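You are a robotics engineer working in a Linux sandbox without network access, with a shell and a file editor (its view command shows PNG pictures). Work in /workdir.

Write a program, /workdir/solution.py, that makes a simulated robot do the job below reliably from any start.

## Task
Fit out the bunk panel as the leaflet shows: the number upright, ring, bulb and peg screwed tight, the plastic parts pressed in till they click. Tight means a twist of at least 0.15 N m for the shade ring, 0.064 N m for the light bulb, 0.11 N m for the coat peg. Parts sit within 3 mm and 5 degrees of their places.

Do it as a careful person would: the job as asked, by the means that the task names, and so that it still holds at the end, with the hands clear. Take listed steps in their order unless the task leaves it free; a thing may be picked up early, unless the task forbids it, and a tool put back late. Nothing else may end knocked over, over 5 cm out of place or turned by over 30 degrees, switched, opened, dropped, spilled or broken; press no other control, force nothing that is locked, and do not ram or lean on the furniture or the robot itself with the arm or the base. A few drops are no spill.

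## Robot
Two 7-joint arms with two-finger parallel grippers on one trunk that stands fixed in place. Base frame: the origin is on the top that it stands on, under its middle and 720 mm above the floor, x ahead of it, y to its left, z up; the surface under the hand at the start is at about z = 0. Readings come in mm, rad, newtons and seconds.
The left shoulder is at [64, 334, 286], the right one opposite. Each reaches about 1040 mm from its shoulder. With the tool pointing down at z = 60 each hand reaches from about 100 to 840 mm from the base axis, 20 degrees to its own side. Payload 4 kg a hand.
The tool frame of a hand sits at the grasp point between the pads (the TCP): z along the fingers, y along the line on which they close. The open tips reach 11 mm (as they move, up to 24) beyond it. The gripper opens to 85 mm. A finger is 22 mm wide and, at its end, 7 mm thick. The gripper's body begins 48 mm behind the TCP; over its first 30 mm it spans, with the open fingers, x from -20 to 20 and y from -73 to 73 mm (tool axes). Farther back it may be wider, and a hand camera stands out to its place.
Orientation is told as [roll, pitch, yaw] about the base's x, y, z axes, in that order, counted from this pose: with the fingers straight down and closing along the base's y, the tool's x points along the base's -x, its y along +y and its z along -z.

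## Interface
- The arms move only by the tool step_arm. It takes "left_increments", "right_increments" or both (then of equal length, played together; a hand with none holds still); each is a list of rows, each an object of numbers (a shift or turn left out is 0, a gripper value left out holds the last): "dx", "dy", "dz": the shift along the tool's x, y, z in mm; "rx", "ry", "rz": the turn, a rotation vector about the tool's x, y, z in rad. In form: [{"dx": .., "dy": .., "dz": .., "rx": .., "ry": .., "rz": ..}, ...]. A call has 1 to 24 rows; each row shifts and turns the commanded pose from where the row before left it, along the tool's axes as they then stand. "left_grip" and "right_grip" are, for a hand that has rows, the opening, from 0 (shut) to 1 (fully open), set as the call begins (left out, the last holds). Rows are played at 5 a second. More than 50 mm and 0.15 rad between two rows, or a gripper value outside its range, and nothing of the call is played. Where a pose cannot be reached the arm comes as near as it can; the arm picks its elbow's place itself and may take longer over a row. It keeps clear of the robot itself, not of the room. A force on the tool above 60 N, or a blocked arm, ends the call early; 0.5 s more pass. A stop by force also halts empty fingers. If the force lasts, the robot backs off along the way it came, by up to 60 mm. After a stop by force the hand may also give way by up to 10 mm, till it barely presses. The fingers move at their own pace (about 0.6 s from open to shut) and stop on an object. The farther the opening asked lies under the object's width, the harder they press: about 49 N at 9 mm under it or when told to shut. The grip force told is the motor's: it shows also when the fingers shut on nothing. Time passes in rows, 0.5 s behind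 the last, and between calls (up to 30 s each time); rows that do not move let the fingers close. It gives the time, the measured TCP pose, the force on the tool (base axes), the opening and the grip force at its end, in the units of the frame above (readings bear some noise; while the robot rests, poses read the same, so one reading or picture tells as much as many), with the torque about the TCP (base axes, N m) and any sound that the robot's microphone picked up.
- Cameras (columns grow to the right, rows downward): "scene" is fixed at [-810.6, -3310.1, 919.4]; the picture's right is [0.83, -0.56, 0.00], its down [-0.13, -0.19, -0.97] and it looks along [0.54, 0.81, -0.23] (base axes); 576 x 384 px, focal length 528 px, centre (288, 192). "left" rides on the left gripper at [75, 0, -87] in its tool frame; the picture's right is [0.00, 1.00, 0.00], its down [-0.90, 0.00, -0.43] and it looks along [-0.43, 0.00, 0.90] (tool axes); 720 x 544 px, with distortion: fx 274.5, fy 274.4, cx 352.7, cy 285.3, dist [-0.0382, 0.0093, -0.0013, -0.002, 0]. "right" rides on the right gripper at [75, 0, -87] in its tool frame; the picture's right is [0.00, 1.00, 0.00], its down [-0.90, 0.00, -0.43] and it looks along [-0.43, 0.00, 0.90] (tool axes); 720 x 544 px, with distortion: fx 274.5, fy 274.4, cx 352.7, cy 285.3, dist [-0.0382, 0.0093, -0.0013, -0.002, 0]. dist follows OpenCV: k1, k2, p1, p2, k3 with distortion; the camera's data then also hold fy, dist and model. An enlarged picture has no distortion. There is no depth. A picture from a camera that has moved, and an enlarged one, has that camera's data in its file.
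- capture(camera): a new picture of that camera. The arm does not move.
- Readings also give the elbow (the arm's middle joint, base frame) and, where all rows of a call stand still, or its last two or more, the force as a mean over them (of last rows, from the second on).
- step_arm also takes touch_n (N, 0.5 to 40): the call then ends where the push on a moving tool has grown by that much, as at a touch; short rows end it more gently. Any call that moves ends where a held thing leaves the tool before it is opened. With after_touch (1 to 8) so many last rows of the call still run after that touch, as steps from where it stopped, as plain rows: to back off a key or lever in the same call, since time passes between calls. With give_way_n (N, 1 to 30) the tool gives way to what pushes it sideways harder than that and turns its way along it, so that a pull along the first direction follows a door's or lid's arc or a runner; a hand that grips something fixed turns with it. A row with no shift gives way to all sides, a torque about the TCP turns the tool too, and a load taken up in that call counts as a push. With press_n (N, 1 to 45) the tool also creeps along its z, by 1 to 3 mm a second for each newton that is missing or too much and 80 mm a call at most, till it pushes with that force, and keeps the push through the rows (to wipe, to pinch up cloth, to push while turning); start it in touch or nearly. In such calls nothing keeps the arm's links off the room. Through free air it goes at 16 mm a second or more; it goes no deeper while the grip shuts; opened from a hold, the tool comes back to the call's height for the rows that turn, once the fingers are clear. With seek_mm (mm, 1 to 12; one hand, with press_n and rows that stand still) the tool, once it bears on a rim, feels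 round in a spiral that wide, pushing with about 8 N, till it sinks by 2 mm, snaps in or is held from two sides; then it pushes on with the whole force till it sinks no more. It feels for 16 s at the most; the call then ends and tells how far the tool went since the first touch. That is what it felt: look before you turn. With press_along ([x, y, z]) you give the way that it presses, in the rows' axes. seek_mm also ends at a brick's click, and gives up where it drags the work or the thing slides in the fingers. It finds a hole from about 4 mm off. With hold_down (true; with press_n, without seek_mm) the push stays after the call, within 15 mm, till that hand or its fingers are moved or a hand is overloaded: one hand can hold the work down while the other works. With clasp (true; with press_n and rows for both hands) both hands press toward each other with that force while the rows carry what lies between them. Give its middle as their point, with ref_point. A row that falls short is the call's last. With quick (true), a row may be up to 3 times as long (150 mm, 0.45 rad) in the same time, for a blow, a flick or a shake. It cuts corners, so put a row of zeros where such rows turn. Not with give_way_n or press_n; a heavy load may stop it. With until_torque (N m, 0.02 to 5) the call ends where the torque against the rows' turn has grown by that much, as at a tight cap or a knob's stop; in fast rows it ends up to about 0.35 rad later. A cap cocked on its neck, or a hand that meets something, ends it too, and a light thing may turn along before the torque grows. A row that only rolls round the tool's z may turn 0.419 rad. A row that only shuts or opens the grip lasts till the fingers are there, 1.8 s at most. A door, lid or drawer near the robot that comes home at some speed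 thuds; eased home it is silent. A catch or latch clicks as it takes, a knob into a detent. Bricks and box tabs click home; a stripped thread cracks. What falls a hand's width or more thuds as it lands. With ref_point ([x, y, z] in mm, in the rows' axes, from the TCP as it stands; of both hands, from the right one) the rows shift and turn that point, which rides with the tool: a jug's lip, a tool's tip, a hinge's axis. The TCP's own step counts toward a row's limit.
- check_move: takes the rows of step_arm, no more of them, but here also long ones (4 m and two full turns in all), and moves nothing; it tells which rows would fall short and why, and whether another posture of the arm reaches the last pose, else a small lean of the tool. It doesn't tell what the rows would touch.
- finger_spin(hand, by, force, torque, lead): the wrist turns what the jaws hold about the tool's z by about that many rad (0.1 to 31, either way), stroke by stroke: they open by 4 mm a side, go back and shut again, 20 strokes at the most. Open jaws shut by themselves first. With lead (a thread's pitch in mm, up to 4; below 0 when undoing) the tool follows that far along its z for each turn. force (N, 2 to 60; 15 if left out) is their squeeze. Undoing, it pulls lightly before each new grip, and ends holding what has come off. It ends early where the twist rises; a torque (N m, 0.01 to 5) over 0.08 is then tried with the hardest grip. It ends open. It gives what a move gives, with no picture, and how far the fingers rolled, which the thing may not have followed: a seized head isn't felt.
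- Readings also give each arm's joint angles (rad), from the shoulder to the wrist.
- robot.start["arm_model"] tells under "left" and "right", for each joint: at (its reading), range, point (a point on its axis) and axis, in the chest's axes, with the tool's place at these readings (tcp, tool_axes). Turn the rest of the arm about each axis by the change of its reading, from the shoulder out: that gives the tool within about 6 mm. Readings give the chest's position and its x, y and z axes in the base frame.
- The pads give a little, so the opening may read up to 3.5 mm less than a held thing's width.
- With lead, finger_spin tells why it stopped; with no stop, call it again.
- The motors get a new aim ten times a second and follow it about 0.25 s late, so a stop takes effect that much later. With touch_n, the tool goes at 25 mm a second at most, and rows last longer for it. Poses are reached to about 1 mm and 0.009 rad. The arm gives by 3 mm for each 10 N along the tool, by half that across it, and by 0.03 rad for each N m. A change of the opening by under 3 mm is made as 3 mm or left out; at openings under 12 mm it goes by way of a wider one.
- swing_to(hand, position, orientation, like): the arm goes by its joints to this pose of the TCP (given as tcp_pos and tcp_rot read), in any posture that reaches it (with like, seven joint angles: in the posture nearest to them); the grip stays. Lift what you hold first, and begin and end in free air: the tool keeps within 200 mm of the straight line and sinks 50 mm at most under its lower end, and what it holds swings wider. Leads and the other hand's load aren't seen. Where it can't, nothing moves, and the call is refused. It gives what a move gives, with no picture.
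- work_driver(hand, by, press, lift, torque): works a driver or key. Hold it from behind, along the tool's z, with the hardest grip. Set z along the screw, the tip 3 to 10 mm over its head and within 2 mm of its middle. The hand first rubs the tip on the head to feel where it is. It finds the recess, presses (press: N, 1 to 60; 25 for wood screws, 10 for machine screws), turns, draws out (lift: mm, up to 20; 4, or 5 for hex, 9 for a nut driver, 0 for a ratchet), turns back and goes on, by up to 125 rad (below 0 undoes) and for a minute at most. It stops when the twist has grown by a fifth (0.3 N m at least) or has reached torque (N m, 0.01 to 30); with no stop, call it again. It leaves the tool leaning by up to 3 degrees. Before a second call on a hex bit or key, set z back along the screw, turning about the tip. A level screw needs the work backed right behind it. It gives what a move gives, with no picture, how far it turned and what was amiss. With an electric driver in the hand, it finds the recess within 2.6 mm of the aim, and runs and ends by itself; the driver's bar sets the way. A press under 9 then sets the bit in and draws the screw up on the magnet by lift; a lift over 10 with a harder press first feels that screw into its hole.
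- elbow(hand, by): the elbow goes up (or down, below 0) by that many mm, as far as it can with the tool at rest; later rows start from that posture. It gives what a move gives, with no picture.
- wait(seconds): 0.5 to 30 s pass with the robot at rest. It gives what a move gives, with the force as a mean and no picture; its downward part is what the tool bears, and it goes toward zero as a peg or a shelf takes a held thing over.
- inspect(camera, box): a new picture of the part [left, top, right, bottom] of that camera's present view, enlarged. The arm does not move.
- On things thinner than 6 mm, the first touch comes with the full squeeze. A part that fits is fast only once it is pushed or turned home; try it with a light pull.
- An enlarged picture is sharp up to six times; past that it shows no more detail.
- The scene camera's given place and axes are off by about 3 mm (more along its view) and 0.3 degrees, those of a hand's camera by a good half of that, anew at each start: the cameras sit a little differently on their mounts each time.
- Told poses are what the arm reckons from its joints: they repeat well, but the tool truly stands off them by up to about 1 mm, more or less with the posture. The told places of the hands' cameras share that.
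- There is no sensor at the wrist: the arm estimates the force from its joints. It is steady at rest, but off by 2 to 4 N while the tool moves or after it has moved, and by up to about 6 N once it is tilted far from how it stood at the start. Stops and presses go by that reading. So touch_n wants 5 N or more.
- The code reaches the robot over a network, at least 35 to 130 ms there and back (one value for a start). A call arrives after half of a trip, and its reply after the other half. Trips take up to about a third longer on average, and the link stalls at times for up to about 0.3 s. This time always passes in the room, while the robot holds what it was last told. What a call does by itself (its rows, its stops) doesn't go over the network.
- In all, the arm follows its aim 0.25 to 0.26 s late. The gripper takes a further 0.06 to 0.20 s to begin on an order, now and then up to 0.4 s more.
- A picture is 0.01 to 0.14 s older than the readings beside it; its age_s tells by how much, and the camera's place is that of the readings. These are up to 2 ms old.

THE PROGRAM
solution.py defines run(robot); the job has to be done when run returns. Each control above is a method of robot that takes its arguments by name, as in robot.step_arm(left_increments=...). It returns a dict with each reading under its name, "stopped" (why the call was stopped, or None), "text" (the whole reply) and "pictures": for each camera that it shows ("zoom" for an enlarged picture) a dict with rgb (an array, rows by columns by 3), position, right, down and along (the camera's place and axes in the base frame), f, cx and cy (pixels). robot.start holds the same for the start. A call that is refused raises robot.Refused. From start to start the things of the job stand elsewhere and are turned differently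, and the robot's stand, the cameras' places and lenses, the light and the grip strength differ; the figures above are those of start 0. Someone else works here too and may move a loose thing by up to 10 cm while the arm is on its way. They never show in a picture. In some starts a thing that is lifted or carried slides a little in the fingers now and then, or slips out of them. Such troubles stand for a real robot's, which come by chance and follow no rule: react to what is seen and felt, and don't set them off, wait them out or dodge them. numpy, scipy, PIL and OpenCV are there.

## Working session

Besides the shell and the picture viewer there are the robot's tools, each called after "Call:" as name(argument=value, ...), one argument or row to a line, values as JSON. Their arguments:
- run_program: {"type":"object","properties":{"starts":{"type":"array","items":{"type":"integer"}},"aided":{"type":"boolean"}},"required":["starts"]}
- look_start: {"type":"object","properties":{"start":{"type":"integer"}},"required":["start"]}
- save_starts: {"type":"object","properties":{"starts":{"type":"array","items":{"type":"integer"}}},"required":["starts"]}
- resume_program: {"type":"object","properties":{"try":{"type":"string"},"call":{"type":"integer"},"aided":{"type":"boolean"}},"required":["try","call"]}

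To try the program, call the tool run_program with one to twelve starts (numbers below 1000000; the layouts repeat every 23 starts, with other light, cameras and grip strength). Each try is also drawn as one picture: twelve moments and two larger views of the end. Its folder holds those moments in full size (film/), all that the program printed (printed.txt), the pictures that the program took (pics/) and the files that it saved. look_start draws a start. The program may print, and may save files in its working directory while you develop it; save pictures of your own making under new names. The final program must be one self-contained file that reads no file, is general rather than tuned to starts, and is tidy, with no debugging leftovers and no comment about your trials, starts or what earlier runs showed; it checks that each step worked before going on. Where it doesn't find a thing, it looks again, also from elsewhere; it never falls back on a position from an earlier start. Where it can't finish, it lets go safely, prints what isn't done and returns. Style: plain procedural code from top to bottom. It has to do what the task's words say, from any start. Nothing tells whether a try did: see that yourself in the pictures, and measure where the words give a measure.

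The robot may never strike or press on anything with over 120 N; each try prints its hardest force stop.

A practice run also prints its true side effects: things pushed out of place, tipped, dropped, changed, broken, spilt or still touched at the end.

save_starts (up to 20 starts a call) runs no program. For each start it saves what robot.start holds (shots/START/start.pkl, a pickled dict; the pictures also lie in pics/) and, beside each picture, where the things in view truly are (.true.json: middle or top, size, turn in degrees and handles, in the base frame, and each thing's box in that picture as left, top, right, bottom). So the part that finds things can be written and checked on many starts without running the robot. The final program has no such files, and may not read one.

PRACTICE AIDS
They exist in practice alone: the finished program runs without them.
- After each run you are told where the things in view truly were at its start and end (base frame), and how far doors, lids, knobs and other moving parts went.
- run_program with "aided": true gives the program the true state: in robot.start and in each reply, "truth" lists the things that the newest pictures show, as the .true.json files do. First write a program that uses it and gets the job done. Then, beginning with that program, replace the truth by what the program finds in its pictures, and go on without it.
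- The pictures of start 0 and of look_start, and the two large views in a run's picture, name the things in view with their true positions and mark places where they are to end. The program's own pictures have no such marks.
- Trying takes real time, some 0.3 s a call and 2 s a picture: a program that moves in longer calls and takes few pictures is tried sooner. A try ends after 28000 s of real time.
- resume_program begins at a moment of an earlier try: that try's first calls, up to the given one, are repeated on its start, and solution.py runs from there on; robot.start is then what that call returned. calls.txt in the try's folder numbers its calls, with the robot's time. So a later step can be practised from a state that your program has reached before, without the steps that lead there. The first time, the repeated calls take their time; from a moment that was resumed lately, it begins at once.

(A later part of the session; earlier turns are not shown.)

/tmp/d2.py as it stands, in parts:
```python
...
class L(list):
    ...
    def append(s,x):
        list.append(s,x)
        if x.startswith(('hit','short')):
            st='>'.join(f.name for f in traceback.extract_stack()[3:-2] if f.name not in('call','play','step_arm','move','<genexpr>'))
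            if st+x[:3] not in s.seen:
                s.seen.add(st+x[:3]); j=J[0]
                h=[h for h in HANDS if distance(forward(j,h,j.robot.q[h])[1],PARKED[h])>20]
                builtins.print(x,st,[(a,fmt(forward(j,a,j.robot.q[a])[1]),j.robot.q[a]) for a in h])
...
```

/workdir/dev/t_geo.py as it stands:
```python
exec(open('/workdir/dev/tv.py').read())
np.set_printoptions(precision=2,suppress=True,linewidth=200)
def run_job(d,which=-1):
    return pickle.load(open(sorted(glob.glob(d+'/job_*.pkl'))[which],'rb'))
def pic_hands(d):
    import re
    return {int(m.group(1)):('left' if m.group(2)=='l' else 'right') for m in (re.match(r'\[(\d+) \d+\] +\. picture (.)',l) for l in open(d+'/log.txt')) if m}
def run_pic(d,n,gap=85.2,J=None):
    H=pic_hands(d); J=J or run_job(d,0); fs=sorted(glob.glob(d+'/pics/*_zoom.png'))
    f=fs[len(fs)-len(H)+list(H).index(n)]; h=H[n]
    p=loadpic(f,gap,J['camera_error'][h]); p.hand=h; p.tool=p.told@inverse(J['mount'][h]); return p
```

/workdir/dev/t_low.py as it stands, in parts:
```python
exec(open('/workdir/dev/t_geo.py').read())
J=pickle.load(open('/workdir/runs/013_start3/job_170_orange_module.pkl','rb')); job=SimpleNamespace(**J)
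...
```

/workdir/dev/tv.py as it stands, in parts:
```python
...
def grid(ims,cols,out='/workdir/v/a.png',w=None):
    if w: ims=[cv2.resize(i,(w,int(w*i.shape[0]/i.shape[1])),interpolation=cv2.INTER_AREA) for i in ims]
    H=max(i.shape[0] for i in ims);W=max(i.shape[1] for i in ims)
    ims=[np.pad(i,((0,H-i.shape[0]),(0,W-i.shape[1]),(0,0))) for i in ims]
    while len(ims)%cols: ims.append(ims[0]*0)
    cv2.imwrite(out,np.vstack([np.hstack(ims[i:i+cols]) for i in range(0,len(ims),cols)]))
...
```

View /workdir/v/a.png

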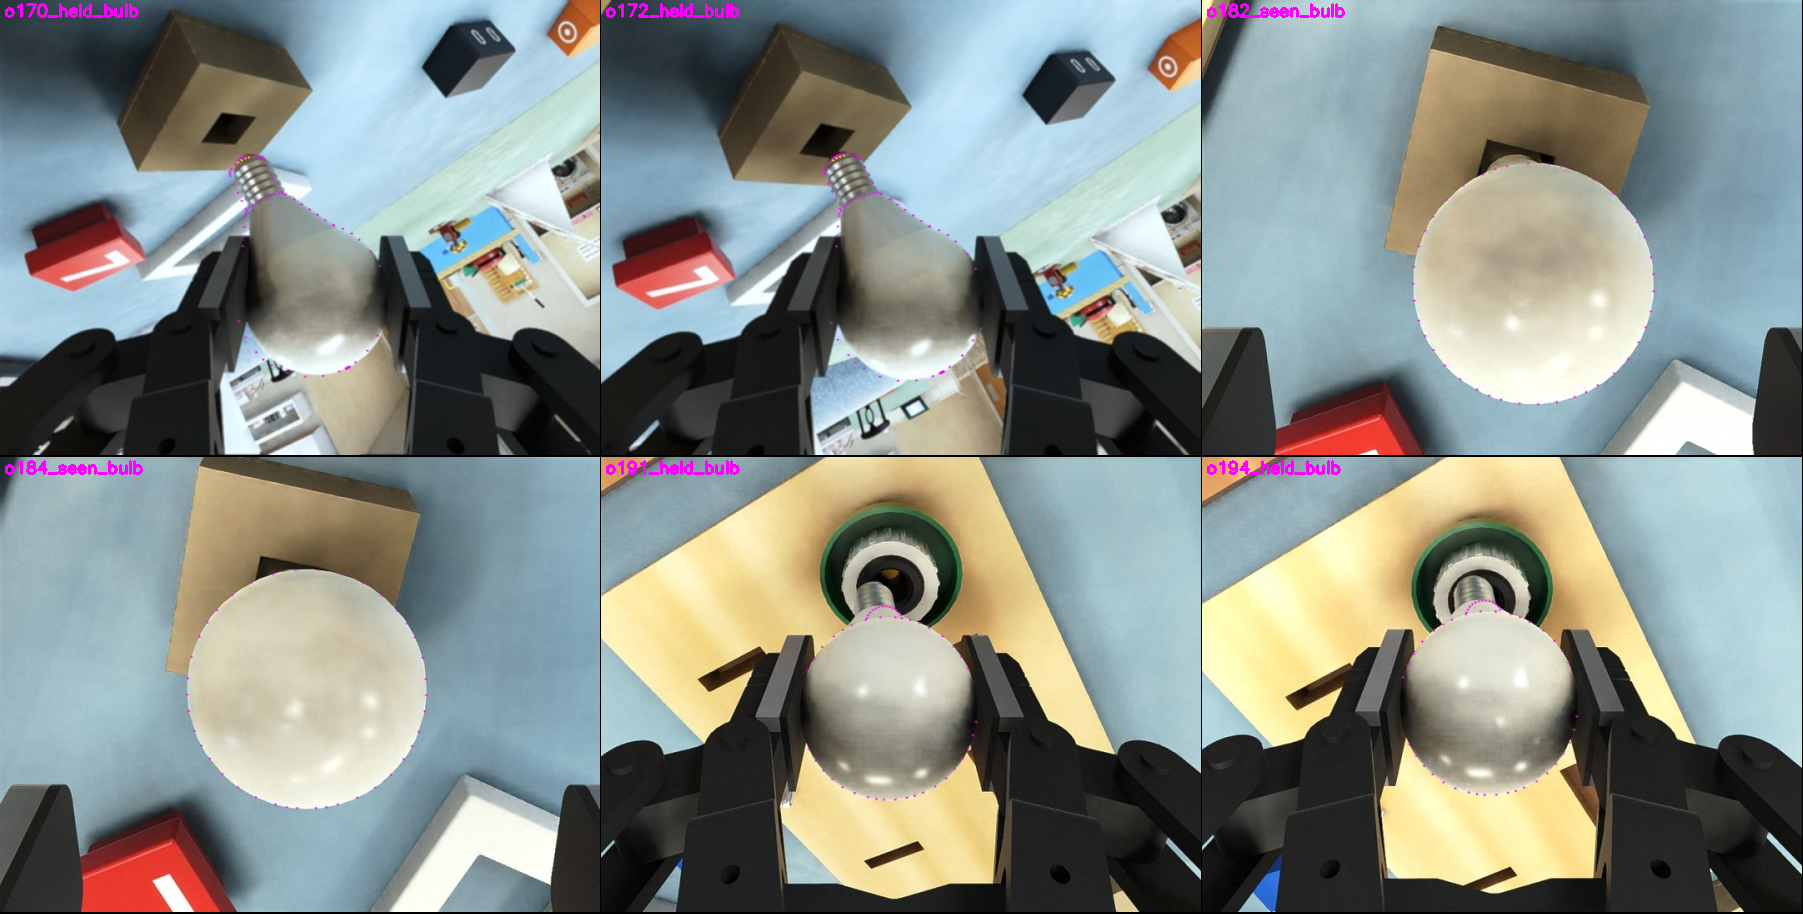

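```bash
cd /workdir; for s in 58 59 60 61 62 63 64 66 67 68 69; do echo "== $s"; grep -n "PRINT" runs/023_start$s/log.txt | cut -d: -f2- | cut -c1-170; done; for s in 58 59 60 61 62 63 64 66 67 68 69; do echo "== $s"; python3 dev/lg.py 023_start$s bulb frame | grep "seen_again bulb\|held bulb\|base stand\|touch_n" | cut -c1-110 | tail -5; done
```

```text
== 58
[707 1549] PRINT All parts are fitted.
== 59
[546 1260] PRINT All parts are fitted.
== 60
[91 227] PRINT Trying again: the fingers missed the shade.
[676 1441] PRINT All parts are fitted.
== 61
[50 156] PRINT Trying again: the right arm did not get through (stopped in row 5 (right hand): the force on the tool passed its limit at 60 N (the readings are from after
[54 159] PRINT The holder is let down where it is: the holder was not seen in the fingers.
[206 582] PRINT Trying again: the left arm did not get through (stopped in row 3 (left hand): the held thing left the tool; the commanded pose is now the measured one).
[431 972] PRINT Trying again: the right arm did not get through (stopped in row 8 (right hand): the held thing left the tool; the commanded pose is now the measured one).
[637 1423] PRINT All parts are fitted.
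== 62
[127 268] PRINT Trying again: the ring did not screw on.
[230 628] PRINT Trying again: the frame does not sit in its place.
[659 1501] PRINT All parts are fitted.
== 63
[614 1428] PRINT All parts are fitted.
== 64
[629 1434] PRINT All parts are fitted.
== 66
[126 285] PRINT Trying again: the fingers missed the ring.
[266 716] PRINT Trying again: the fingers missed the orange module.
[296 786] PRINT Trying again: the fingers missed the orange module.
[324 856] PRINT Trying again: the fingers missed the orange module.
[728 1670] PRINT All parts are fitted.
== 67
[167 506] PRINT Trying again: the left arm did not get through (stopped in row 3 (left hand): the held thing left the tool; the commanded pose is now the measured one).
[285 708] PRINT Trying again: the left arm did not get through (stopped in row 14 (left hand): the held thing left the tool; the commanded pose is now the measured one).
[336 807] PRINT Trying again: the left arm did not get through (stopped in row 14 (left hand): the held thing left the tool; the commanded pose is now the measured one).
[633 1411] PRINT All parts are fitted.
== 68
[400 952] PRINT Trying again: the peg was not seen in the fingers.
[406 963] PRINT The peg is let down where it is: the peg was not seen in the fingers.
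[597 1410] PRINT All parts are fitted.
== 69
[646 1477] PRINT All parts are fitted.
== 58
149  base stand a0.91 change (0 1.1 0.3 | 0 -0.1 0.3)
149  base stand a0.91 change (0 0 0 | 0 0 0)
157  seen_again bulb True a0.97 (375.4 -305.2 5.1 | 0 0 89.9)
164  held bulb a0.85 (-0.5 -0.1 0.8 | -0.2 -0.7 -0.1)
167   r 11 {touch_n: 7} F [-0.1,0.3,1.5] gap 44.4 30.9 part(-98.2 46.3 45.8 | 0 0.1 -135.2) @10 touch
== 59
124  seen_again bulb True a0.96 (393.4 -411.8 5.2 | 0 0 -29.9)
130  held bulb a0.85 (-0.2 -0.2 0.2 | -0.3 -0.8 0)
133   r 11 {touch_n: 7} F [0.7,-0.3,0.7] gap 44.5 37 part(-98.3 45.9 46.4 | 0 0.3 105) @8 touch
== 60
158  base stand a0.84 change (2.1 -0.5 -0.6 | 0 0 -0.4)
158  base stand a0.84 change (0 0 0 | 0 0 0)
168  seen_again bulb True a0.96 (377.6 -208.2 5.8 | 0 0 -25.7)
175  held bulb a0.85 (-0.7 -0.2 0.5 | 0 -0.8 0.1)
178   l 11 {touch_n: 7} F [0,0.9,-2.3] gap 44.5 21.4 part(-98.2 46.6 46.6 | 0 -0.4 75.2) @9 touch
== 61
167  base stand a0.95 change (0 0 0 | 0 0 0)
175  seen_again bulb True a0.96 (376.4 -306.1 5.5 | 0 0 118.2)
182  held bulb a0.90 (-5.7 0.6 0.4 | 0 -6.1 0)
185  held bulb a0.89 (0.6 0.1 -0.2 | 0 -0.1 0)
188   r 11 {touch_n: 7} F [1.8,-0.9,1.9] gap 44.3 31.2 part(-98.6 46.5 45.7 | -0.1 0.2 -104.9) @9 touch {stops
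== 62
178  base stand a0.91 change (0.4 1.4 -0.2 | 0.1 -0.1 0)
178  base stand a0.91 change (0 0 0 | 0 0 0)
187  seen_again bulb True a0.96 (325.8 -156.6 5.6 | 0 0 120.8)
196  held bulb a0.79 (-1.4 0.1 0.9 | -0.1 -0.8 0)
199   r 11 {touch_n: 7} F [1.1,0,1.2] gap 44.1 30.3 part(-98 46 46.5 | 0.1 -0.2 -75.6) @9 touch
== 63
141  base stand a0.89 change (0 0 0 | 0 0 0)
143   r 9 {touch_n: 7} F [0.8,1.6,1] gap 44.5 26.2 part(123 -197.6 4.6 | 0.2 -0.1 111.2) @9 touch
150  seen_again bulb True a0.94 (374.6 -106.1 5.4 | 0 0 120)
157  held bulb a0.88 (-0.3 1.1 0.2 | 0.5 -0.7 0)
160   r 11 {touch_n: 7} F [0.5,1,-0.2] gap 44.5 26.1 part(-97.7 46 46.8 | 0 0 -165) @7 touch
== 64
184  base stand a0.86 change (0.1 0 -0.1 | 0 0 0)
184  base stand a0.86 change (0 0 0 | 0 0 0)
194  seen_again bulb True a0.96 (251.4 -11.5 5.3 | 0 0 164.4)
202  held bulb a0.90 (-0.2 -0.4 0.4 | -0.4 -0.9 0)
205   l 11 {touch_n: 7} F [-1,0.4,0.4] gap 42.8 18.1 part(-98.1 46.8 47 | 0.2 0.2 -44.9) @7 touch
== 66
189  held bulb a0.80 (-6.1 0.6 0.3 | -0.1 -7.1 0)
192  held bulb a0.82 (-0.3 0 -0.4 | -0.1 -0.5 0.1)
195   r 11 {touch_n: 7} F [-1.6,-0.4,2.4] gap 44.1 18.3 part(-98 45.6 58.5 | 0 -0.3 -60.2) @4 touch
201  held bulb a0.92 (-1.6 0.3 -1.3 | 0.1 -1.5 0)
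204   r 11 {touch_n: 7} F [-1.6,0.8,1.6] gap 43.5 16.9 part(-98.7 45.6 58.4 | 0 -0.3 -60.2) @3 touch
== 67
127  base stand a0.92 change (-1.1 -0.9 -0.7 | -0.2 -0.1 -0.2)
127  base stand a0.92 change (0 0 0 | 0 0 0)
137  seen_again bulb True a0.95 (374.8 -108.2 5.2 | 0 0 -124.8)
144  held bulb a0.85 (-1.3 0 2.2 | 0 -0.9 0)
147   r 11 {touch_n: 7} F [-1.4,-0.4,0.7] gap 43.3 16.7 part(-97.9 46.7 46.2 | 0.2 0 0.2) @9 touch
== 68
119  seen_again bulb True a0.96 (348.6 -113.4 5.2 | 0 0 3.3)
126  held bulb a0.84 (-0.6 -0.3 0.2 | -0.2 -0.9 0)
129   r 11 {touch_n: 7} F [0.7,1.3,0.4] gap 44.5 23.1 part(-98.4 46.4 46.2 | 0.1 0.2 119.7) @8 touch
== 69
138  base stand a0.83 change (0.3 -1.5 -1 | -0.1 0.2 -1.2)
138  base stand a0.84 change (0 0 0 | 0 0 0)
149  seen_again bulb True a0.96 (375.6 -406.7 5.2 | 0 0 -90.5)
158  held bulb a0.80 (-1.4 -0.1 1 | 0.2 -0.7 -0.1)
161   r 10 {touch_n: 7} F [-1,0.9,3.1] gap 44.5 20.4 part(-98.3 46.8 46.6 | 0.1 -0.4 45.2) @7 touch
```

```bash
cd /workdir; python3 dev/lg.py 023_start66 180 222 -v | grep -v "low_way\|base panel" | cut -c1-250; echo; python3 dev/lg.py 023_start61 39 75 -vv | cut -c1-230 | head -50
```

```text
182  seen_again bulb True a0.97 (374.8 -206.4 4 | 0 0 -120.1) -> (374.1 -205.3 5.3 | 0 0 -118.9)
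184   r 13 {touch_n: 9} -> [373.6,-205.9,60.4] F [-1.5,-0.9,2.9] gap 61.6 0.1
189  held bulb a0.80 (-6.1 0.6 0.3 | -0.1 -7.1 0)
192  held bulb a0.82 (-0.3 0 -0.4 | -0.1 -0.5 0.1)
195   r 11 {touch_n: 7} F [-1.6,-0.4,2.4] gap 44.1 18.3 part(-98 45.6 58.5 | 0 -0.3 -60.2) @4 touch
196   r 6 {press_n: 12} F [-0.6,-3,12] gap 44.1 17.7 part(-97.9 46.9 58.4 | 0.2 0.3 -59.9)
197   r 6 {press_n: 10,seek_mm: 4} F [-2.3,1.3,7.4] gap 43.5 16.8 part(-93.5 49.8 57.6 | 0.4 0.6 -59.7) {the right tool went since the first touch: [4.7,2.1,-0.7]}
198   r 4 {press_n: 3} F [-2.2,0.3,3.4] gap 43.5 16.5 part(-93.2 47.7 57.7 | 0.2 0.2 -59.7)
201  held bulb a0.92 (-1.6 0.3 -1.3 | 0.1 -1.5 0)
204   r 11 {touch_n: 7} F [-1.6,0.8,1.6] gap 43.5 16.9 part(-98.7 45.6 58.4 | 0 -0.3 -60.2) @3 touch
205   r 6 {press_n: 12} F [-2.5,-0.3,9.9] gap 43.5 16.7 part(-98.4 46.8 58.2 | 0.2 -0.1 -60.2)
206   r 6 {press_n: 10,seek_mm: 4} F [0.8,-2.7,0.7] gap 43.1 17.1 part(-100.3 43.9 46.2 | -0.9 1.3 -60) @6 it sank and bears again,or is held from two sides {the right tool went since the first touch: [-0.6,-3.4,-12]}
207   r 4 {press_n: 3} F [0.9,-3.6,4.9] gap 43.1 17.3 part(-100.5 44.2 46.1 | -0.9 1.4 -59.9)
210   finger_spin r 0 {by: 20,force: 20,torque: 0.1,lead: 2.8} -> [165.8,104,94.4] F [-1.6,-1.2,1.2] gap 63.6 0 {fingers rolled: 15.882,strokes: 6}
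211   finger_spin r 0 {by: 20,force: 20,torque: 0.1,lead: 2.8} -> [166,103.9,93.4] F [-0.8,-1.5,1.4] gap 63.6 0.1 TIGHT {fingers rolled: 2.513,strokes: 3}
215  seated bulb 0.95 (-0.4 0.2 0.4 | -0.2 0 -0.1)
215 624s ===== frame

39   . swing_to r 0 -> [203.6,-445.6,70.3] F [-0.1,0.3,-0.9] M [0.32,-0.1,-0.07] gap 85.2 0.2
40   . r 1 -> [204.4,-444.9,41.9] F [-1.4,0.2,-1.4] M [0.06,-0.22,0.21] gap 85.2 0
41  seen_again holder True a0.86 (162.8 -569 0 | 0 0 24.6) -> (162.2 -569.3 1 | 0 0 23.7)
41  look_from_aside holder True (162.2 -569.3 1 | 0 0 17.7)
42   . r 1 -> [204.5,-445.1,70.1] F [-0.8,-0.9,0] M [0.24,-0.08,-0.11] gap 85.2 0.1
43   . swing_to r 0 -> [162.5,-569.3,116.6] F [0.2,0.5,0.3] M [0.05,0.06,-0.14] gap 85.2 0.1
44   . r 1 -> [162.5,-569.2,116.5] F [-0.5,0.2,0.8] M [0.07,-0.07,-0.17] gap 85.2 0
45  seen_again holder True a0.94 (162.2 -569.3 1 | 0 0 17.7) -> (162.5 -569 0.8 | 0 -0.1 17.6)
45  approach holder right cost 3.7 open 42 lean 0/0 base panel from (162.5 -569 0.8 | 0 0 17.7) to (359.3 9.4 10 | 0 0 88.5)
46   r 1 {right_grip: 0.494} -> [161.6,-568.7,110.7] F [0.4,-1.4,0.7] M [0.45,0.02,-0.07] gap 42.5 0.1
47   r 12 {touch_n: 9} -> [162.6,-569.2,50.1] F [-0.4,-0.8,0] M [0.3,-0.01,0.03] gap 42.5 0
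48   r 3 {right_grip: 0.165} -> [161.9,-570.1,50.4] F [0.5,-1.2,-0.1] M [0.32,0.12,-0.03] gap 24.8 53.8
49   . r 3 -> [162.3,-570.2,70.7] F [-0.2,-0.2,0.3] M [0.15,0.02,-0.2] gap 24.8 53.2 part(485.4 -135.1 21.1 | 0 0 109.2)
49  low_way 26 poses z 71 76 82 64 93 88 88 88 88
50   r 24 -> [203.5,-554.9,71.8] F [-0.4,-1.3,1.3] M [0.23,-0.17,-0.17] gap 24.8 0.1 part(469 -94.6 22.2 | 0.1 0.1 112.4) @5 the force on the tool passed its limit at 60 N (the readings are from {stops so far: 1,the hardest at 60 
50  travel TROUBLE the right arm did not get through (@5 the force on the tool passed its limit at 60 N (the readings are from after the stop); the commanded pose is now the measured one)
50  line_up TROUBLE the right arm did not get through (@5 the force on the tool passed its limit at 60 N (the readings are from after the stop); the commanded pose is now the measured one)
50  seat_part TROUBLE the right arm did not get through (@5 the force on the tool passed its limit at 60 N (the readings are from after the stop); the commanded pose is now the measured one)
50  PRINT Trying again: the right arm did not get through (@5 the force on the tool passed its limit at 60 N (the readings are from after the stop); the commanded pose is now the measured one).
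51   r 2 -> [203.7,-554.6,83.9] F [-0.7,-0.9,0] M [0.25,-0.17,-0.32] gap 24.8 0 part(468.7 -94.3 34.3 | -0.1 0.1 112.4) {stops so far: 1,the hardest at 60 N}
51  low_way 3 poses z 84 84 64
52   r 4 -> [161.5,-569.7,62.3] F [0.7,-0.9,0.7] M [0.31,0.08,-0.07] gap 24.8 0 part(484.9 -136.1 12.7 | 0.1 0.1 109.2) {stops so far: 1,the hardest at 60 N}
53   r 1 -> [161.8,-569.9,62.7] F [0.7,-0.9,0.6] M [0.31,0.07,-0.07] gap 24.8 0 part(485.1 -135.8 13.1 | 0.1 0.1 109.2) {stops so far: 1,the hardest at 60 N}
54  held TROUBLE the holder was not seen in the fingers
54  line_up TROUBLE the holder was not seen in the fingers
54  set_down TROUBLE the holder was not seen in the fingers
54  PRINT The holder is let down where it is: the holder was not seen in the fingers.
55   r 24 {touch_n: 7} -> [162.5,-571.3,38.2] F [0.6,-0.2,2.8] M [0.3,-0.01,-0.05] gap 24.8 0.1 part(486.5 -134.9 -11.4 | 0 0 109.3) @12 touch {stops so far: 1,the hardest at 60 N}
56   r 3 {right_grip: 0.433} -> [162,-570.6,38.2] F [0.9,0,2.2] M [0.3,-0.03,-0.03] gap 36.9 0 {stops so far: 1,the hardest at 60 N}
57   r 5 -> [161.6,-570,103.6] F [0.9,-0.2,0.2] M [0.23,0.1,-0.28] gap 36.9 0.1 {stops so far: 1,the hardest at 60 N}
58   r 4 -> [124.7,-504,210.6] F [1.1,-0.1,1.6] M [0.2,0.06,-0.21] gap 36.9 0.1 {stops so far: 1,the hardest at 60 N}
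60   swing_to r 0 -> [168.5,-536.9,224] F [0.2,0.5,-1.2] M [0.05,0.08,-0.17] gap 36.9 0 {stops so far: 1,the hardest at 60 N}
61   r 1 -> [168.9,-537.6,223.8] F [0.8,-0.3,-0.2] M [0.24,0.1,-0.21] gap 36.9 0.1 {stops so far: 1,the hardest at 60 N}
63   r 5 -> [187.8,-570.3,224.9] F [-1.7,-0.1,-0.5] M [0.38,-0.2,-0.03] gap 36.9 0.1 {stops so far: 1,the hardest at 60 N}
64  best_match holder [59,62,64] table 0.53 (209.9 -550.8 0.7 | 0 0 -1.5) space 0.53 (209.9 -550.8 0.7 | 0.1 0 -69.8)
64  find_again holder(209.9 -550.8 0.7 | 0 0 -1.5)
64 172s ===== holder
65   r 6 -> [233.6,-569.7,139.6] F [-0.4,-3.2,-0.1] M [0.34,-0.09,-0.21] gap 36.9 0.1 {stops so far: 1,the hardest at 60 N}
66  seen_again holder True a0.88 (209.9 -550.8 0.7 | 0 0 -1.5) -> (209.8 -550.8 0.9 | 0 -0.1 18.8)
66  look_from_aside holder True (209.8 -550.8 0.9 | 0 -0.1 18.8)
67   swing_to r 0 -> [210,-551.3,116.1] F [0.2,0.3,0.2] M [0.08,0.1,-0.2] gap 36.9 0.1 {stops so far: 1,the hardest at 60 N}
68   r 1 -> [209.5,-550.4,116.3] F [-0.4,1,0.3] M [-0.07,-0.18,-0.23] gap 36.9 0.2 {stops so far: 1,the hardest at 60 N}
69  seen_again holder True a0.89 (209.8 -550.8 0.9 | 0 -0.1 18.8) -> (209.8 -550.8 0.8 | 0.1 0 0.6)
69  approach holder right cost 3.6 open 42 lean 0/0 base panel from (209.8 -550.8 0.8 | 0 -0.1 18.8) to (359.3 9.4 10 | 0 0 88.5)
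70   r 1 {right_grip: 0.494} -> [209.3,-551.2,110.6] F [0.7,-1.5,2.2] M [0.33,0.14,-0.06] gap 41.9 0 {stops so far: 1,the hardest at 60 N}
71   r 12 {touch_n: 9} -> [209,-551.2,50.9] F [0,-0.7,1] M [0.15,-0.1,0.07] gap 41.9 0 {stops so far: 1,the hardest at 60 N}
72   r 3 {right_grip: 0.165} -> [208.9,-551.2,51.1] F [-0.1,-0.8,1.4] M [0.19,-0.05,0.05] gap 25.7 53.7 {stops so far: 1,the hardest at 60 N}
73   r 3 -> [208.9,-550.9,71] F [0.4,-0.3,0.1] M [0.09,0.07,-0.2] gap 25.7 53.9 part(465.6 -88.7 20.7 | 0 -0.1 110.3) {stops so far: 1,the hardest at 60 N}
73  low_way 25 poses z 83 80 64 93 91 88 88 88 88
74   r 24 -> [362.9,-92.3,87.5] F [-0.5,-0.2,0.6] M [0.27,-0.18,-0.1] gap 25.7 53.3 part(2.7 52.5 37.2 | -0.1 0 168.5) {stops so far: 1,the hardest at 60 N}
```

```bash
cd /workdir; f() { python3 dev/lg.py "$@" | grep -v "low_way" | sed 's/{stops so far.*//' | cut -c1-200; }; f 023_start62 110 142 -v; echo ...; f 023_start62 214 245 -v; grep -h "60 N (" runs/023_start6[26]/log.txt | cut -c1-250
```

```text
115  held ring a0.90 (0.1 0.3 0.6 | 0.2 0 0)
116  base panel a0.81 change (0.2 0.1 -0.5 | 0 0.1 0)
116  base panel a0.85 change (0.2 0.3 0.7 | 0 0.1 0.1)
118   l 12 {touch_n: 7} F [0.6,1.1,0] gap 36.8 52.5 part(-98 46.4 55.5 | -0.1 -0.1 30.1) @4 touch
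121   finger_spin l 0 {by: 20,force: 20,torque: 0.25,lead: 2} -> [317.3,158.2,93.4] F [0.4,1.3,0.3] gap 0 40.6 the jaws are shut,and hold nothing
122   finger_spin l 0 {by: 20,force: 20,torque: 0.25,lead: 2} -> [317.3,158.2,93.4] F [0.4,1.2,0.2] gap 0 40.7 the jaws are shut,and hold nothing
123   finger_spin l 0 {by: 20,force: 20,torque: 0.25,lead: 2} -> [317.3,158.2,93.4] F [0.4,1.2,0.2] gap 0 40.7 the jaws are shut,and hold nothing
124   finger_spin l 0 {by: 20,force: 20,torque: 0.25,lead: 2} -> [317.3,158.2,93.4] F [0.3,1.2,0.2] gap 0 40.9 the jaws are shut,and hold nothing
125   finger_spin l 0 {by: -6,force: 40,lead: -2} -> [317.3,158.2,93.4] F [0.4,1.2,0.2] gap 0 40.5 the jaws are shut,and hold nothing
127  seat_part TROUBLE the ring did not screw on
127  PRINT Trying again: the ring did not screw on.
134  best_match ring [130,132,134] table 0.18 (159.2 -160 18.2 | 1.1 90 -6.1) space 0.51 (317 159.8 40.4 | 0.4 0.5 -123.7)
134  find_again ring(317 159.8 40.4 | 0.7 -0.1 -63.7)
134 279s ===== ring
...
216  seen_again frame True a0.87 (185.8 -189.4 0 | 0.2 0 -91) -> (186.2 -189.3 -0.4 | -0.1 0.1 -90.7)
216  approach frame left cost 2.5 open 20 lean 0/0 base panel from (186.2 -189.3 -0.4 | -0.1 0.1 -90.7) to (317.6 -10.8 9.9 | -0.2 0.1 -90)
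218   l 13 {touch_n: 9} -> [186.1,-205.2,33.5] F [1.1,0.9,1.3] gap 20.4 0.1
223  held frame a0.81 (-0.5 1.1 1.8 | 1.3 0.7 0.7)
224  base panel a0.85 change (0.1 0.5 0.3 | 0 0 0.1)
224  base panel a0.76 change (0.1 -0.2 0 | -0.1 0 0.1)
226   l 7 {touch_n: 7} F [0.7,1.8,-0.7] gap 4.4 49.6 part(71.6 47.4 18.5 | -0.1 0.4 -0.2) @6 touch
230  base panel a0.85 change (-0.4 0.4 -0.2 | 0.2 0.1 -0.1)
230  base panel a0.84 change (0 -0.5 -0.1 | -0.1 0 0.1)
230  seated frame 0.84 (1 0.2 7 | 0.2 -7.1 0)
230  seat_part TROUBLE the frame does not sit in its place
230  PRINT Trying again: the frame does not sit in its place.
237  best_match frame [232,234,237] table 0.18 (471 -122.9 -0.1 | 0 0 -45) space 0.70 (318.2 -11.4 17.1 | -0.2 -6.9 -89.8)
237  find_again frame(318.2 -11.4 17.1 | -0.2 -6.9 -89.8) cpu 5.2
237 638s ===== frame
239  seen_again frame True a0.88 (318.2 -11.4 17.1 | -0.2 -6.9 -89.8) -> (318 -12 17.2 | -0.1 -7 -89.9)
239  approach frame left cost 2.2 open 20 lean 7/0 base panel from (318 -12 17.2 | -0.1 -7 -89.9) to (318.1 -10.6 9.8 | -0.2 0.1 -89.8)
241   l 12 {touch_n: 9} -> [318.2,-21.6,52.4] F [-0.7,0.1,1.8] gap 19.9 0
[462 1048]     step_arm l 6 {'press_n': 45, 'give_way_n': 3} -> [317.8, -39.3, 67.8] F [0.6, 1.1, 3.1] M [-0.02, 0.03, 0.06] gap 0.0 34.6  stopped in row 2 (left hand): the force on the tool passed its limit at 60 N (the readings are from  {'heard': 
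[459 1110]     step_arm r 6 {'press_n': 45, 'give_way_n': 3} -> [334.2, 91.3, 67.2] F [-1.5, -0.4, 2.7] M [-0.11, -0.12, 0.13] gap 0.0 36.7  stopped in row 3 (right hand): the force on the tool passed its limit at 60 N (the readings are from {'heard'
```

```bash
cd /workdir; f() { python3 dev/lg.py "$@" | grep -v "low_way" | sed 's/{stops so far.*//' | cut -c1-200; }; f 023_start66 245 345 -v | grep -v "base panel"; echo ...; f 023_start68 385 415 -vv
```

```text
245  seen_again orange module True a0.93 (175.6 -386.5 12.7 | 71.9 90 -88.8) -> (174.9 -385.6 13 | -142.7 89.9 56.6)
245  approach orange module right cost 6.5 open 46 lean 30/30 base None from (174.9 -385.6 13 | -142.7 89.9 56.6) to (220 -345 12 | 90 90 0)
247   r 13 {touch_n: 9} -> [164.5,-401.7,33.6] F [-0.6,-1,-0.5] gap 46.4 0
252  held orange module a0.92 (0.3 -0.3 -0.6 | -0.1 0 -0.3)
254   r 4 {touch_n: 7} F [-0.7,-3.2,1.5] gap 30 45.5 part(-4.6 -397.2 13.5 | 97.6 89.9 12.8) @4 touch
256 695s ===== orange module
256  plan_staging orange module right cost 7.2 open 48 lean 60/30 base None from (220 -345 12 | 90 90 0) to (340 -120 0 | 0 0 120)
261  seen_again orange module True a0.98 (220 -345 12 | 90 90 0) -> (220.8 -344 12.8 | -134.9 90 135.3)
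261  approach orange module right cost 7.2 open 48 lean 60/30 base None from (220.8 -344 12.8 | -134.9 90 135.3) to (340 -120 0 | 0 0 120)
263   r 12 {touch_n: 9} -> [220.4,-378.7,25.9] F [0.4,-0.4,4] gap 47.7 0.1 @12 touch
266  take TROUBLE the fingers missed the orange module
266  PRINT Trying again: the fingers missed the orange module.
284  best_match orange module [275,278,284] table 0.44 (220.7 -373.9 13.4 | -107.8 89.9 -17.8) space 0.52 (220.7 -373.9 13.5 | -102.7 89.5 -12.8)
284  find_again orange module(220.8 -343.9 13.4 | 77.3 89.5 -12.8)
284 759s ===== orange module
286  seen_again orange module True a0.97 (220.8 -343.9 13.4 | 77.3 89.5 -12.8) -> (220.8 -343.7 13.1 | 33.6 89.9 -56.2)
286  look_from_aside orange module True (220.8 -343.7 13.1 | 33.6 89.9 -56.2)
286  plan_staging orange module right cost 6.8 open 48 lean 60/30 base None from (220.8 -343.7 13.1 | 33.6 89.9 -56.2) to (340 -120 0 | 0 0 120)
291  seen_again orange module True a0.98 (220.8 -343.7 13.1 | 33.6 89.9 -56.2) -> (220.9 -343.8 12.6 | -69.9 90 -159.7)
291  approach orange module right cost 6.8 open 48 lean 60/30 base None from (220.9 -343.8 12.6 | -69.9 90 -159.7) to (340 -120 0 | 0 0 120)
293   r 12 {touch_n: 9} -> [221.2,-375.5,25.1] F [1,0.2,4.4] gap 47.7 0 @12 touch
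296  take TROUBLE the fingers missed the orange module
296  PRINT Trying again: the fingers missed the orange module.
313  best_match orange module [304,307,313] table 0.45 (220.7 -373.8 13.1 | -136.9 90 -47.1) space 0.53 (220.7 -373.8 13.2 | -118.8 89.9 -28.9)
313  find_again orange module(220.8 -343.8 13.1 | 43.1 90 -47.1)
313 829s ===== orange module
315  seen_again orange module True a0.97 (220.8 -343.8 13.1 | 43.1 90 -47.1) -> (220.7 -343.8 13.2 | 35.7 90 -54.2)
315  look_from_aside orange module True (220.7 -343.8 13.2 | 35.7 90 -54.2)
315  plan_staging orange module right cost 7.2 open 48 lean 60/30 base None from (220.7 -343.8 13.2 | 35.7 90 -54.2) to (340 -120 0 | 0 0 120)
320  seen_again orange module True a0.97 (220.7 -343.8 13.2 | 35.7 90 -54.2) -> (220.7 -343.9 12.7 | -156.9 90 113.3)
320  approach orange module right cost 7.2 open 48 lean 60/30 base None from (220.7 -343.9 12.7 | -156.9 90 113.3) to (340 -120 0 | 0 0 120)
322   r 13 {touch_n: 9} -> [221.2,-378.9,25.3] F [-1.2,-2.5,2.6] gap 47.7 0.1 @13 touch
324  take TROUBLE the fingers missed the orange module
324  PRINT Trying again: the fingers missed the orange module.
342  best_match orange module [333,336,342] table 0.43 (221 -343.7 13.3 | 53 90 -37.3) space 0.51 (220.8 -373.7 13.3 | -112.4 89.8 -22.7)
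342  find_again orange module(221 -343.7 13.3 | 67.6 89.8 -22.7)
342 900s ===== orange module
344  seen_again orange module True a0.97 (221 -343.7 13.3 | 67.6 89.8 -22.7) -> (220.6 -343.6 13.1 | 26.3 89.9 -63.6)
344  look_from_aside orange module True (220.6 -343.6 13.1 | 26.3 89.9 -63.6)
344  plan_staging orange module right cost 7.2 open 48 lean 60/30 base None from (220.6 -343.6 13.1 | 26.3 89.9 -63.6) to (340 -120 0 | 0 0 120)
...
385   . l 5 -> [341.1,30.5,113.8] F [1.4,0.2,0.2] M [-0.09,0.15,-0.03] gap 67.6 0
387  base panel a0.75 change (-0.3 -0.1 0.2 | 0 0.1 0)
387  base panel a0.72 change (0.1 0 -0.1 | 0 0 0)
387  seated cover 0.67 (0.1 0 0.8 | 0.4 0.5 0.1)
387 922s ===== peg
387  plan_staging peg left cost 4.3 open 46 lean 23/23 base None from (81.9 564.9 10.5 | 0 82 -26.6) to (183.2 540 11.1 | 0 82 180)
388   . l 2 -> [340.6,30.8,170] F [-0.1,1,0.2] M [-0.13,-0.01,0.06] gap 67.6 0.1
389   . swing_to l 0 -> [353.7,445.9,163.2] F [1,-1.9,0.5] M [0.46,0.18,-0.08] gap 67.6 0.1
390   . swing_to l 0 -> [82.2,564.9,169.8] F [1.8,-1.2,1.1] M [0.25,0.18,0.07] gap 67.6 0
391   . l 3 -> [83.1,564.4,88.3] F [0.3,-0.4,0.3] M [0.02,-0.05,0.05] gap 67.6 0.1
392  seen_again peg True a0.82 (81.9 564.9 10.5 | 0 82 -26.6) -> (82.6 564.9 11 | 0 81.8 -25.7)
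392  approach peg left cost 4.3 open 46 lean 23/23 base None from (82.6 564.9 11 | 0 81.8 -25.7) to (183.2 540 11.1 | 0 82 180)
393   l 1 {left_grip: 0.541} -> [84.2,563.8,84.5] F [0.4,0,1.2] M [-0.03,-0.03,0.15] gap 45.6 0.1
394   l 13 {touch_n: 9} -> [105.3,553.6,29.7] F [-0.3,0.5,1.8] M [-0.2,0,0.23] gap 45.6 0
395   l 3 {left_grip: 0.212} -> [105.2,553.7,30] F [-0.3,0.7,2.3] M [-0.21,0,0.22] gap 29.6 47.9
396   . l 3 -> [105.4,553.4,50] F [0.4,-0.9,-0.1] M [-0.02,-0.01,-0.17] gap 29.6 47.7 part(-462.9 -214.4 29.8 | 0.8 81.7 65.2)
397   . l 24 -> [150.5,542.7,43.2] F [-1.1,-0.7,-1] M [0.02,-0.09,-0.14] gap 29.3 47.8 part(-450.9 -122.9 24 | 0 83.6 -67.3)
398   . l 5 -> [157.9,540.2,43] F [-1.6,-1.6,2.1] M [0.14,-0.15,-0.16] gap 29.3 47.9 part(-438.4 -114.1 23.1 | 3.1 82 -86.8)
399   . l 1 -> [157.5,540.1,42.8] F [-0.7,-3.8,7.3] M [0.06,-0.22,-0.18] gap 29.3 48.2 part(-438.3 -114.4 23.1 | 1.2 82.5 -88.7)
400  held TROUBLE the peg was not seen in the fingers
400  line_up TROUBLE the peg was not seen in the fingers
400  set_down TROUBLE the peg was not seen in the fingers
400  PRINT Trying again: the peg was not seen in the fingers.
401   . l 2 -> [158.1,540.6,52.9] F [0.7,-0.6,0.5] M [0.07,0.07,-0.32] gap 29.3 48.1 part(-439 -113.8 33.1 | -1.2 82.4 -90.9)
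402   . l 1 -> [157.2,540.5,54.4] F [1.7,-0.6,0.1] M [0.07,0.13,-0.19] gap 29.3 47.5 part(-438.7 -114.7 34.7 | 1.2 82.5 -88.8)
403   . l 24 -> [117.4,550.7,43.6] F [-1,-1.6,0.4] M [0.27,-0.24,0.03] gap 29.3 48.4 part(-471.8 -191.1 23.6 | 11.5 82 39.5)
404   . l 8 -> [104.7,553.5,42.6] F [0.6,-0.6,1.6] M [0.2,0.09,0] gap 29.3 48 part(-463 -215.2 22.5 | 0.1 82 64.6)
405   . l 1 -> [105.3,553.1,42.8] F [-0.6,-1.3,5.7] M [0.19,0.04,0.01] gap 29.3 47.8 part(-462.5 -214.5 22.4 | -0.2 81.4 64.3)
406  held TROUBLE the peg was not seen in the fingers
406  line_up TROUBLE the peg was not seen in the fingers
406  set_down TROUBLE the peg was not seen in the fingers
406  PRINT The peg is let down where it is: the peg was not seen in the fingers.
407   l 24 {touch_n: 7} -> [106.1,552.7,41] F [2,-1.1,-0.9] M [0.2,0.14,0.07] gap 29.3 47.8 part(-462.1 -213.6 20.5 | -0.6 81.2 63.9) @3 touch
408   l 3 {left_grip: 0.489} -> [105.8,553.8,41.2] F [1.8,-0.8,-0.1] M [0.13,0.21,0.01] gap 42.2 0
409   . l 5 -> [82.4,565,101] F [1,-0.3,1.6] M [0.2,0.25,-0.09] gap 42.2 0
410   . swing_to l 0 -> [29.1,554.1,212.2] F [-0.5,-0.2,1.7] M [0.03,-0.08,-0.18] gap 42.2 0.2
411   . l 1 -> [29.8,554.2,212.7] F [-0.3,0.4,1] M [-0.04,-0.09,-0.08] gap 42.2 0.1
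413   . l 7 -> [39.4,612.4,206.4] F [1.7,0,-0.5] M [-0.2,0.15,-0.04] gap 42.2 0.1
```

```bash
cd /workdir; cat > /tmp/p1.py <<'E'
exec(open('/workdir/dev/t_geo.py').read())
ims=[]
for a in sys.argv[1:]:
    d,n=a.split(':')
    d='runs/'+d; fs=glob.glob(d+'/o%03d_*.jpg'%int(n))
    im=cv2.imread(fs[0]) if fs else np.ascontiguousarray(run_pic(d,int(n)).rgb[:,:,::-1].astype(np.uint8))
    cv2.putText(im,a,(5,22),0,.7,(255,0,255),2); ims.append(im)
grid(ims,3,w=560)
E
python3 /tmp/p1.py 023_start68:392 023_start68:400 023_start68:406 023_start66:261 023_start66:275 023_start66:284; sed -n '/first_look/,/missing/p' runs/023_start66/log.txt | cut -c1-70 | tr '\n' ';'; python3 dev/lg.py 023_start68 414 432 | cut -c1-200;  python3 dev/lg.py 023_start66 343 365 -v | cut -c1-200
```

```text
[38 97] first_look ;   leaflet (578.3 24.6 1.0 | 0.0 0.0 -91.3);   panel (258.5 48.5 0.0 | 0.0 0.0 -4.2);   block (290.5 301.6 -0.2 | -0.1 0.1 -87.6);   ledge (340.3 303.8 3.4 | -0.2 0.0 -87.7);   left bracket (245.1 369.4 2.6 | -0.0 -0.1 -88.4);   right bracket (248.8 289.8 3.1 | -0.1 0.1 -87.9);   cover (295.1 -318.5 0.0 | -0.0 -0.0 100.1);   frame (238.7 -162.1 -0.2 | 0.2 0.0 -22.7);   shade (60.6 -158.0 -0.8 | 0.0 -0.0 -14.1);   tile (231.9 -488.6 1.0 | -0.0 -0.0 7.3);   holder (493.7 -273.0 -0.8 | -0.0 -0.0 23.9);   orange module (174.8 -386.0 11.7 | -136.7 90.0 62.5);   blue module (389.6 -287.2 11.9 | -21.4 90.0 -47.3);   black module (409.7 -410.3 11.9 | 83.5 90.0 69.3);   stand (374.4 -206.6 0.4 | -0.0 0.1 -0.0);   bulb (393.8 -75.3 5.7 | 0.0 70.9 -94.0);   ring (407.4 444.3 -0.1 | 0.0 0.0 -15.8);   peg (436.5 263.7 9.9 | -0.0 81.9 119.5);{'left': '(0.0 0.1 3.7 | 0.1 0.0 0.1)', 'right': '(1.1 2.1 -1.2 | -0.1;416  best_match peg [412,414,416] table 0.45 (78.1 564.4 10.9 | 0 81.8 -26.2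) space 0.56 (78.2 564.2 10.4 | -2.1 79.8 -27.9)
416  find_again peg(78.2 564.2 10.4 | -2.1 79.8 -27.9)
416 980s ===== peg
416  plan_staging peg left cost 4.3 open 46 lean 25/23 base None from (78.2 564.2 10.4 | -2.1 79.8 -27.9) to (183.2 540 11.1 | 0 82 180)
419  seen_again peg True a0.93 (78.5 564.4 10.4 | -2.1 79.8 -27.8)
419  approach peg left cost 4.3 open 46 lean 25/23 base None from (78.5 564.4 10.4 | -2.1 79.8 -27.8) to (183.2 540 11.1 | 0 82 180)
423  low_way 10 poses z 49 49 42 42 42 42 42 42 42 42
427  held peg a0.85 (0.2 0.5 0 | -0.2 0.1 -0.4)
431 1012s ===== peg
431  plan_staging peg left cost 6 open 46 lean 52/30 base None from (183.2 540 11.1 | 0 82 180) to (220 600 0 | 0 0 -30)
344  seen_again orange module True a0.97 (221 -343.7 13.3 | 67.6 89.8 -22.7) -> (220.6 -343.6 13.1 | 26.3 89.9 -63.6)
344  look_from_aside orange module True (220.6 -343.6 13.1 | 26.3 89.9 -63.6)
344  plan_staging orange module right cost 7.2 open 48 lean 60/30 base None from (220.6 -343.6 13.1 | 26.3 89.9 -63.6) to (340 -120 0 | 0 0 120)
349  seen_again orange module True a0.97 (220.6 -343.6 13.1 | 26.3 89.9 -63.6) -> (220.9 -343.9 12.7 | -42.5 90 -132.3)
349  approach orange module right cost 7.2 open 48 lean 60/30 base None from (220.9 -343.9 12.7 | -42.5 90 -132.3) to (340 -120 0 | 0 0 120)
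351   r 12 {touch_n: 9} -> [221.2,-377.5,24.8] F [-2.6,-1.8,7.7] gap 47.7 0.1
354  low_way 22 poses z 45 45 49 51 60 60 53 53 52 51 50
```

View /workdir/v/a.png

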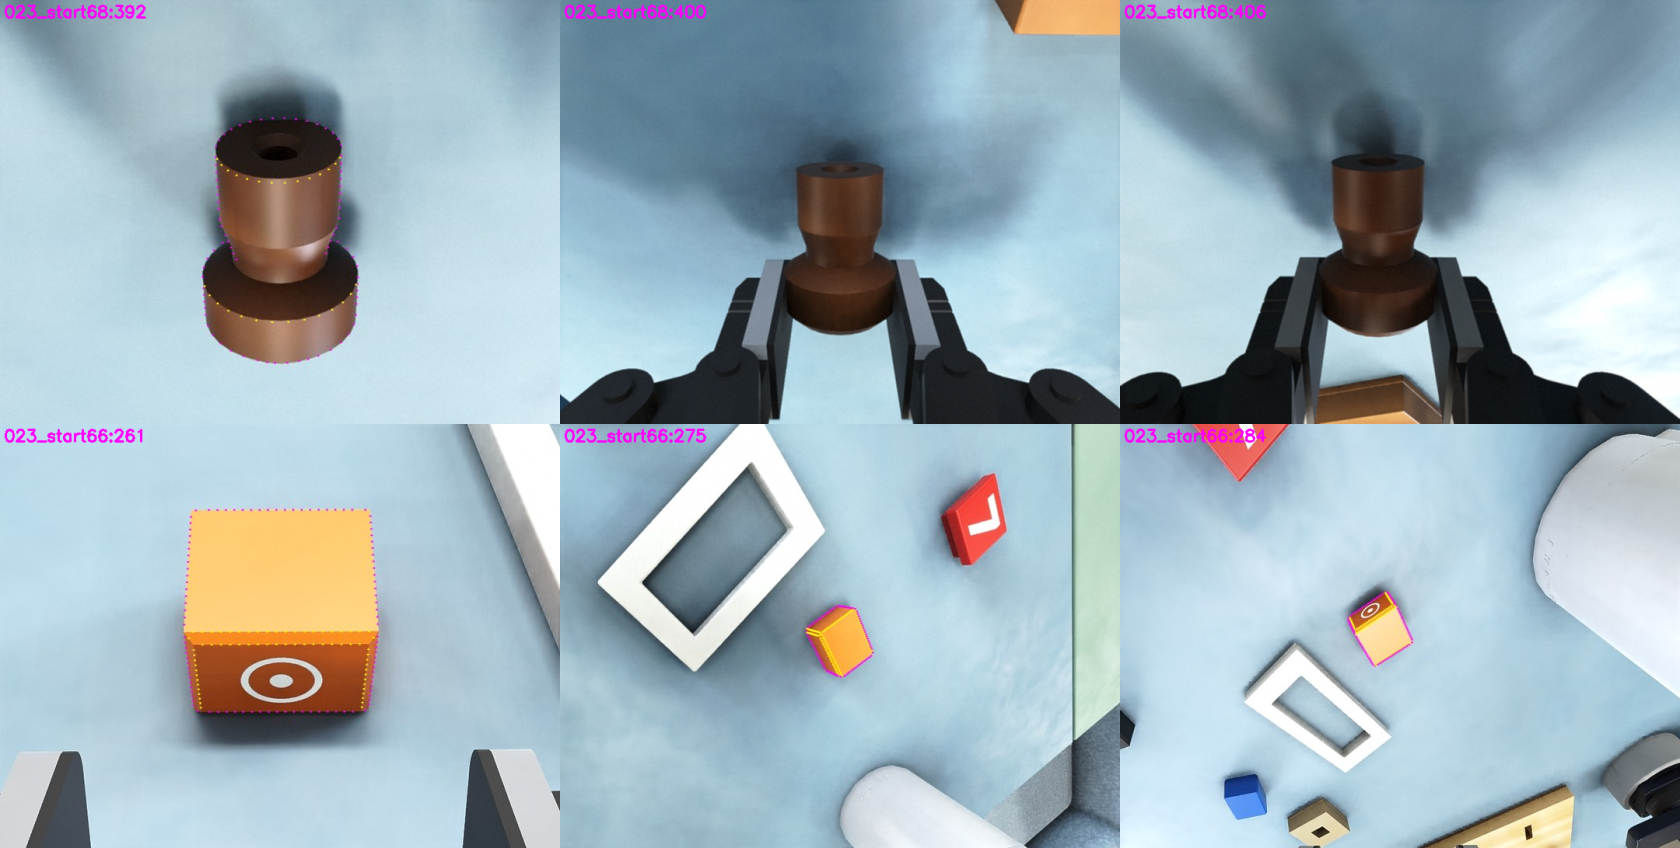

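```bash
cd /workdir; grep -E "^\[(260|262|263|264|292|293|294|321|322|323|350|351|352|353) " runs/023_start66/log.txt | grep -v picture | cut -c1-190; grep -E "^\[(395|396|397|398|399) " runs/023_start68/log.txt | cut -c1-190
```

```text
[260 708]     . step_arm r 3 {} -> [220.0, -434.2, 54.3] F [-0.1, -1.2, -0.1] M [0.06, 0.14, 0.11] gap 47.7 0.0   
[262 709]     step_arm r 1 {'right_grip': 0.565} -> [220.9, -428.2, 53.6] F [1.6, -1.5, -1.2] M [0.17, 0.31, 0.32] gap 47.7 0.1   
[263 712]     step_arm r 12 {'touch_n': 9} -> [220.4, -378.7, 25.9] F [0.4, -0.4, 4.0] M [-0.48, 0.19, 0.26] gap 47.7 0.1  stopped in row 12 (right hand): touch 
[264 713]     step_arm r 3 {'right_grip': 0.565} -> [220.7, -378.7, 25.5] F [-1.3, 0.3, 6.1] M [-0.68, 0.2, 0.13] gap 47.7 0.2   
[292 779]     step_arm r 1 {'right_grip': 0.565} -> [221.5, -426.2, 52.0] F [-3.3, -1.8, -0.9] M [0.16, -0.16, -0.22] gap 47.7 0.1   
[293 783]     step_arm r 12 {'touch_n': 9} -> [221.2, -375.5, 25.1] F [1.0, 0.2, 4.4] M [-0.62, 0.23, 0.31] gap 47.7 0.0  stopped in row 12 (right hand): touch 
[294 784]     step_arm r 3 {'right_grip': 0.565} -> [221.4, -376.6, 25.4] F [-0.6, 0.7, 4.7] M [-0.58, 0.11, 0.07] gap 47.7 0.1   
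[321 850]     step_arm r 1 {'right_grip': 0.565} -> [220.8, -428.5, 53.8] F [-1.5, -1.5, -0.5] M [0.06, 0.02, 0.02] gap 47.7 0.0   
[322 853]     step_arm r 13 {'touch_n': 9} -> [221.2, -378.9, 25.3] F [-1.2, -2.5, 2.6] M [-0.24, 0.14, 0.03] gap 47.7 0.1  stopped in row 13 (right hand): touch 
[323 854]     step_arm r 3 {'right_grip': 0.565} -> [221.0, -379.5, 25.3] F [-1.8, -1.5, 4.8] M [-0.53, 0.07, -0.03] gap 47.7 0.1   
[350 920]     step_arm r 1 {'right_grip': 0.565} -> [221.3, -428.8, 52.5] F [-2.6, -2.6, 0.6] M [-0.06, -0.01, -0.09] gap 47.7 0.0   
[351 923]     step_arm r 12 {'touch_n': 9} -> [221.2, -377.5, 24.8] F [-2.6, -1.8, 7.7] M [-0.7, -0.04, -0.05] gap 47.7 0.1   
[352 925]     step_arm r 3 {'right_grip': 0.235} -> [221.1, -377.5, 24.7] F [-2.2, -1.6, 8.0] M [-0.69, -0.04, -0.01] gap 31.9 46.1   
[353 926]     . step_arm r 3 {} -> [221.2, -377.5, 42.2] F [-1.3, -0.3, -2.8] M [0.19, 0.08, 0.06] gap 31.9 45.6  part(-4.0 -396.2 31.2 | -178.2 89.0 97.1)  
[395 943]     step_arm l 3 {'left_grip': 0.212} -> [105.2, 553.7, 30.0] F [-0.3, 0.7, 2.3] M [-0.21, 0.0, 0.22] gap 29.6 47.9   
[396 944]     . step_arm l 3 {} -> [105.4, 553.4, 50.0] F [0.4, -0.9, -0.1] M [-0.02, -0.01, -0.17] gap 29.6 47.7  part(-462.9 -214.4 29.8 | 0.8 81.7 65.2)  
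[396 944] low_way 10 poses z 50 50 43 43 43 43 43 43 44 44 cpu 0.0
[397 950]     . step_arm l 24 {} -> [150.5, 542.7, 43.2] F [-1.1, -0.7, -1.0] M [0.02, -0.09, -0.14] gap 29.3 47.8  part(-450.9 -122.9 24.0 | -0.0 83.6 -67.3)  
[398 952]     . step_arm l 5 {} -> [157.9, 540.2, 43.0] F [-1.6, -1.6, 2.1] M [0.14, -0.15, -0.16] gap 29.3 47.9  part(-438.4 -114.1 23.1 | 3.1 82.0 -86.8)  
[399 952]     . step_arm l 1 {} -> [157.5, 540.1, 42.8] F [-0.7, -3.8, 7.3] M [0.06, -0.22, -0.18] gap 29.3 48.2  part(-438.3 -114.4 23.1 | 1.2 82.5 -88.7)  
```

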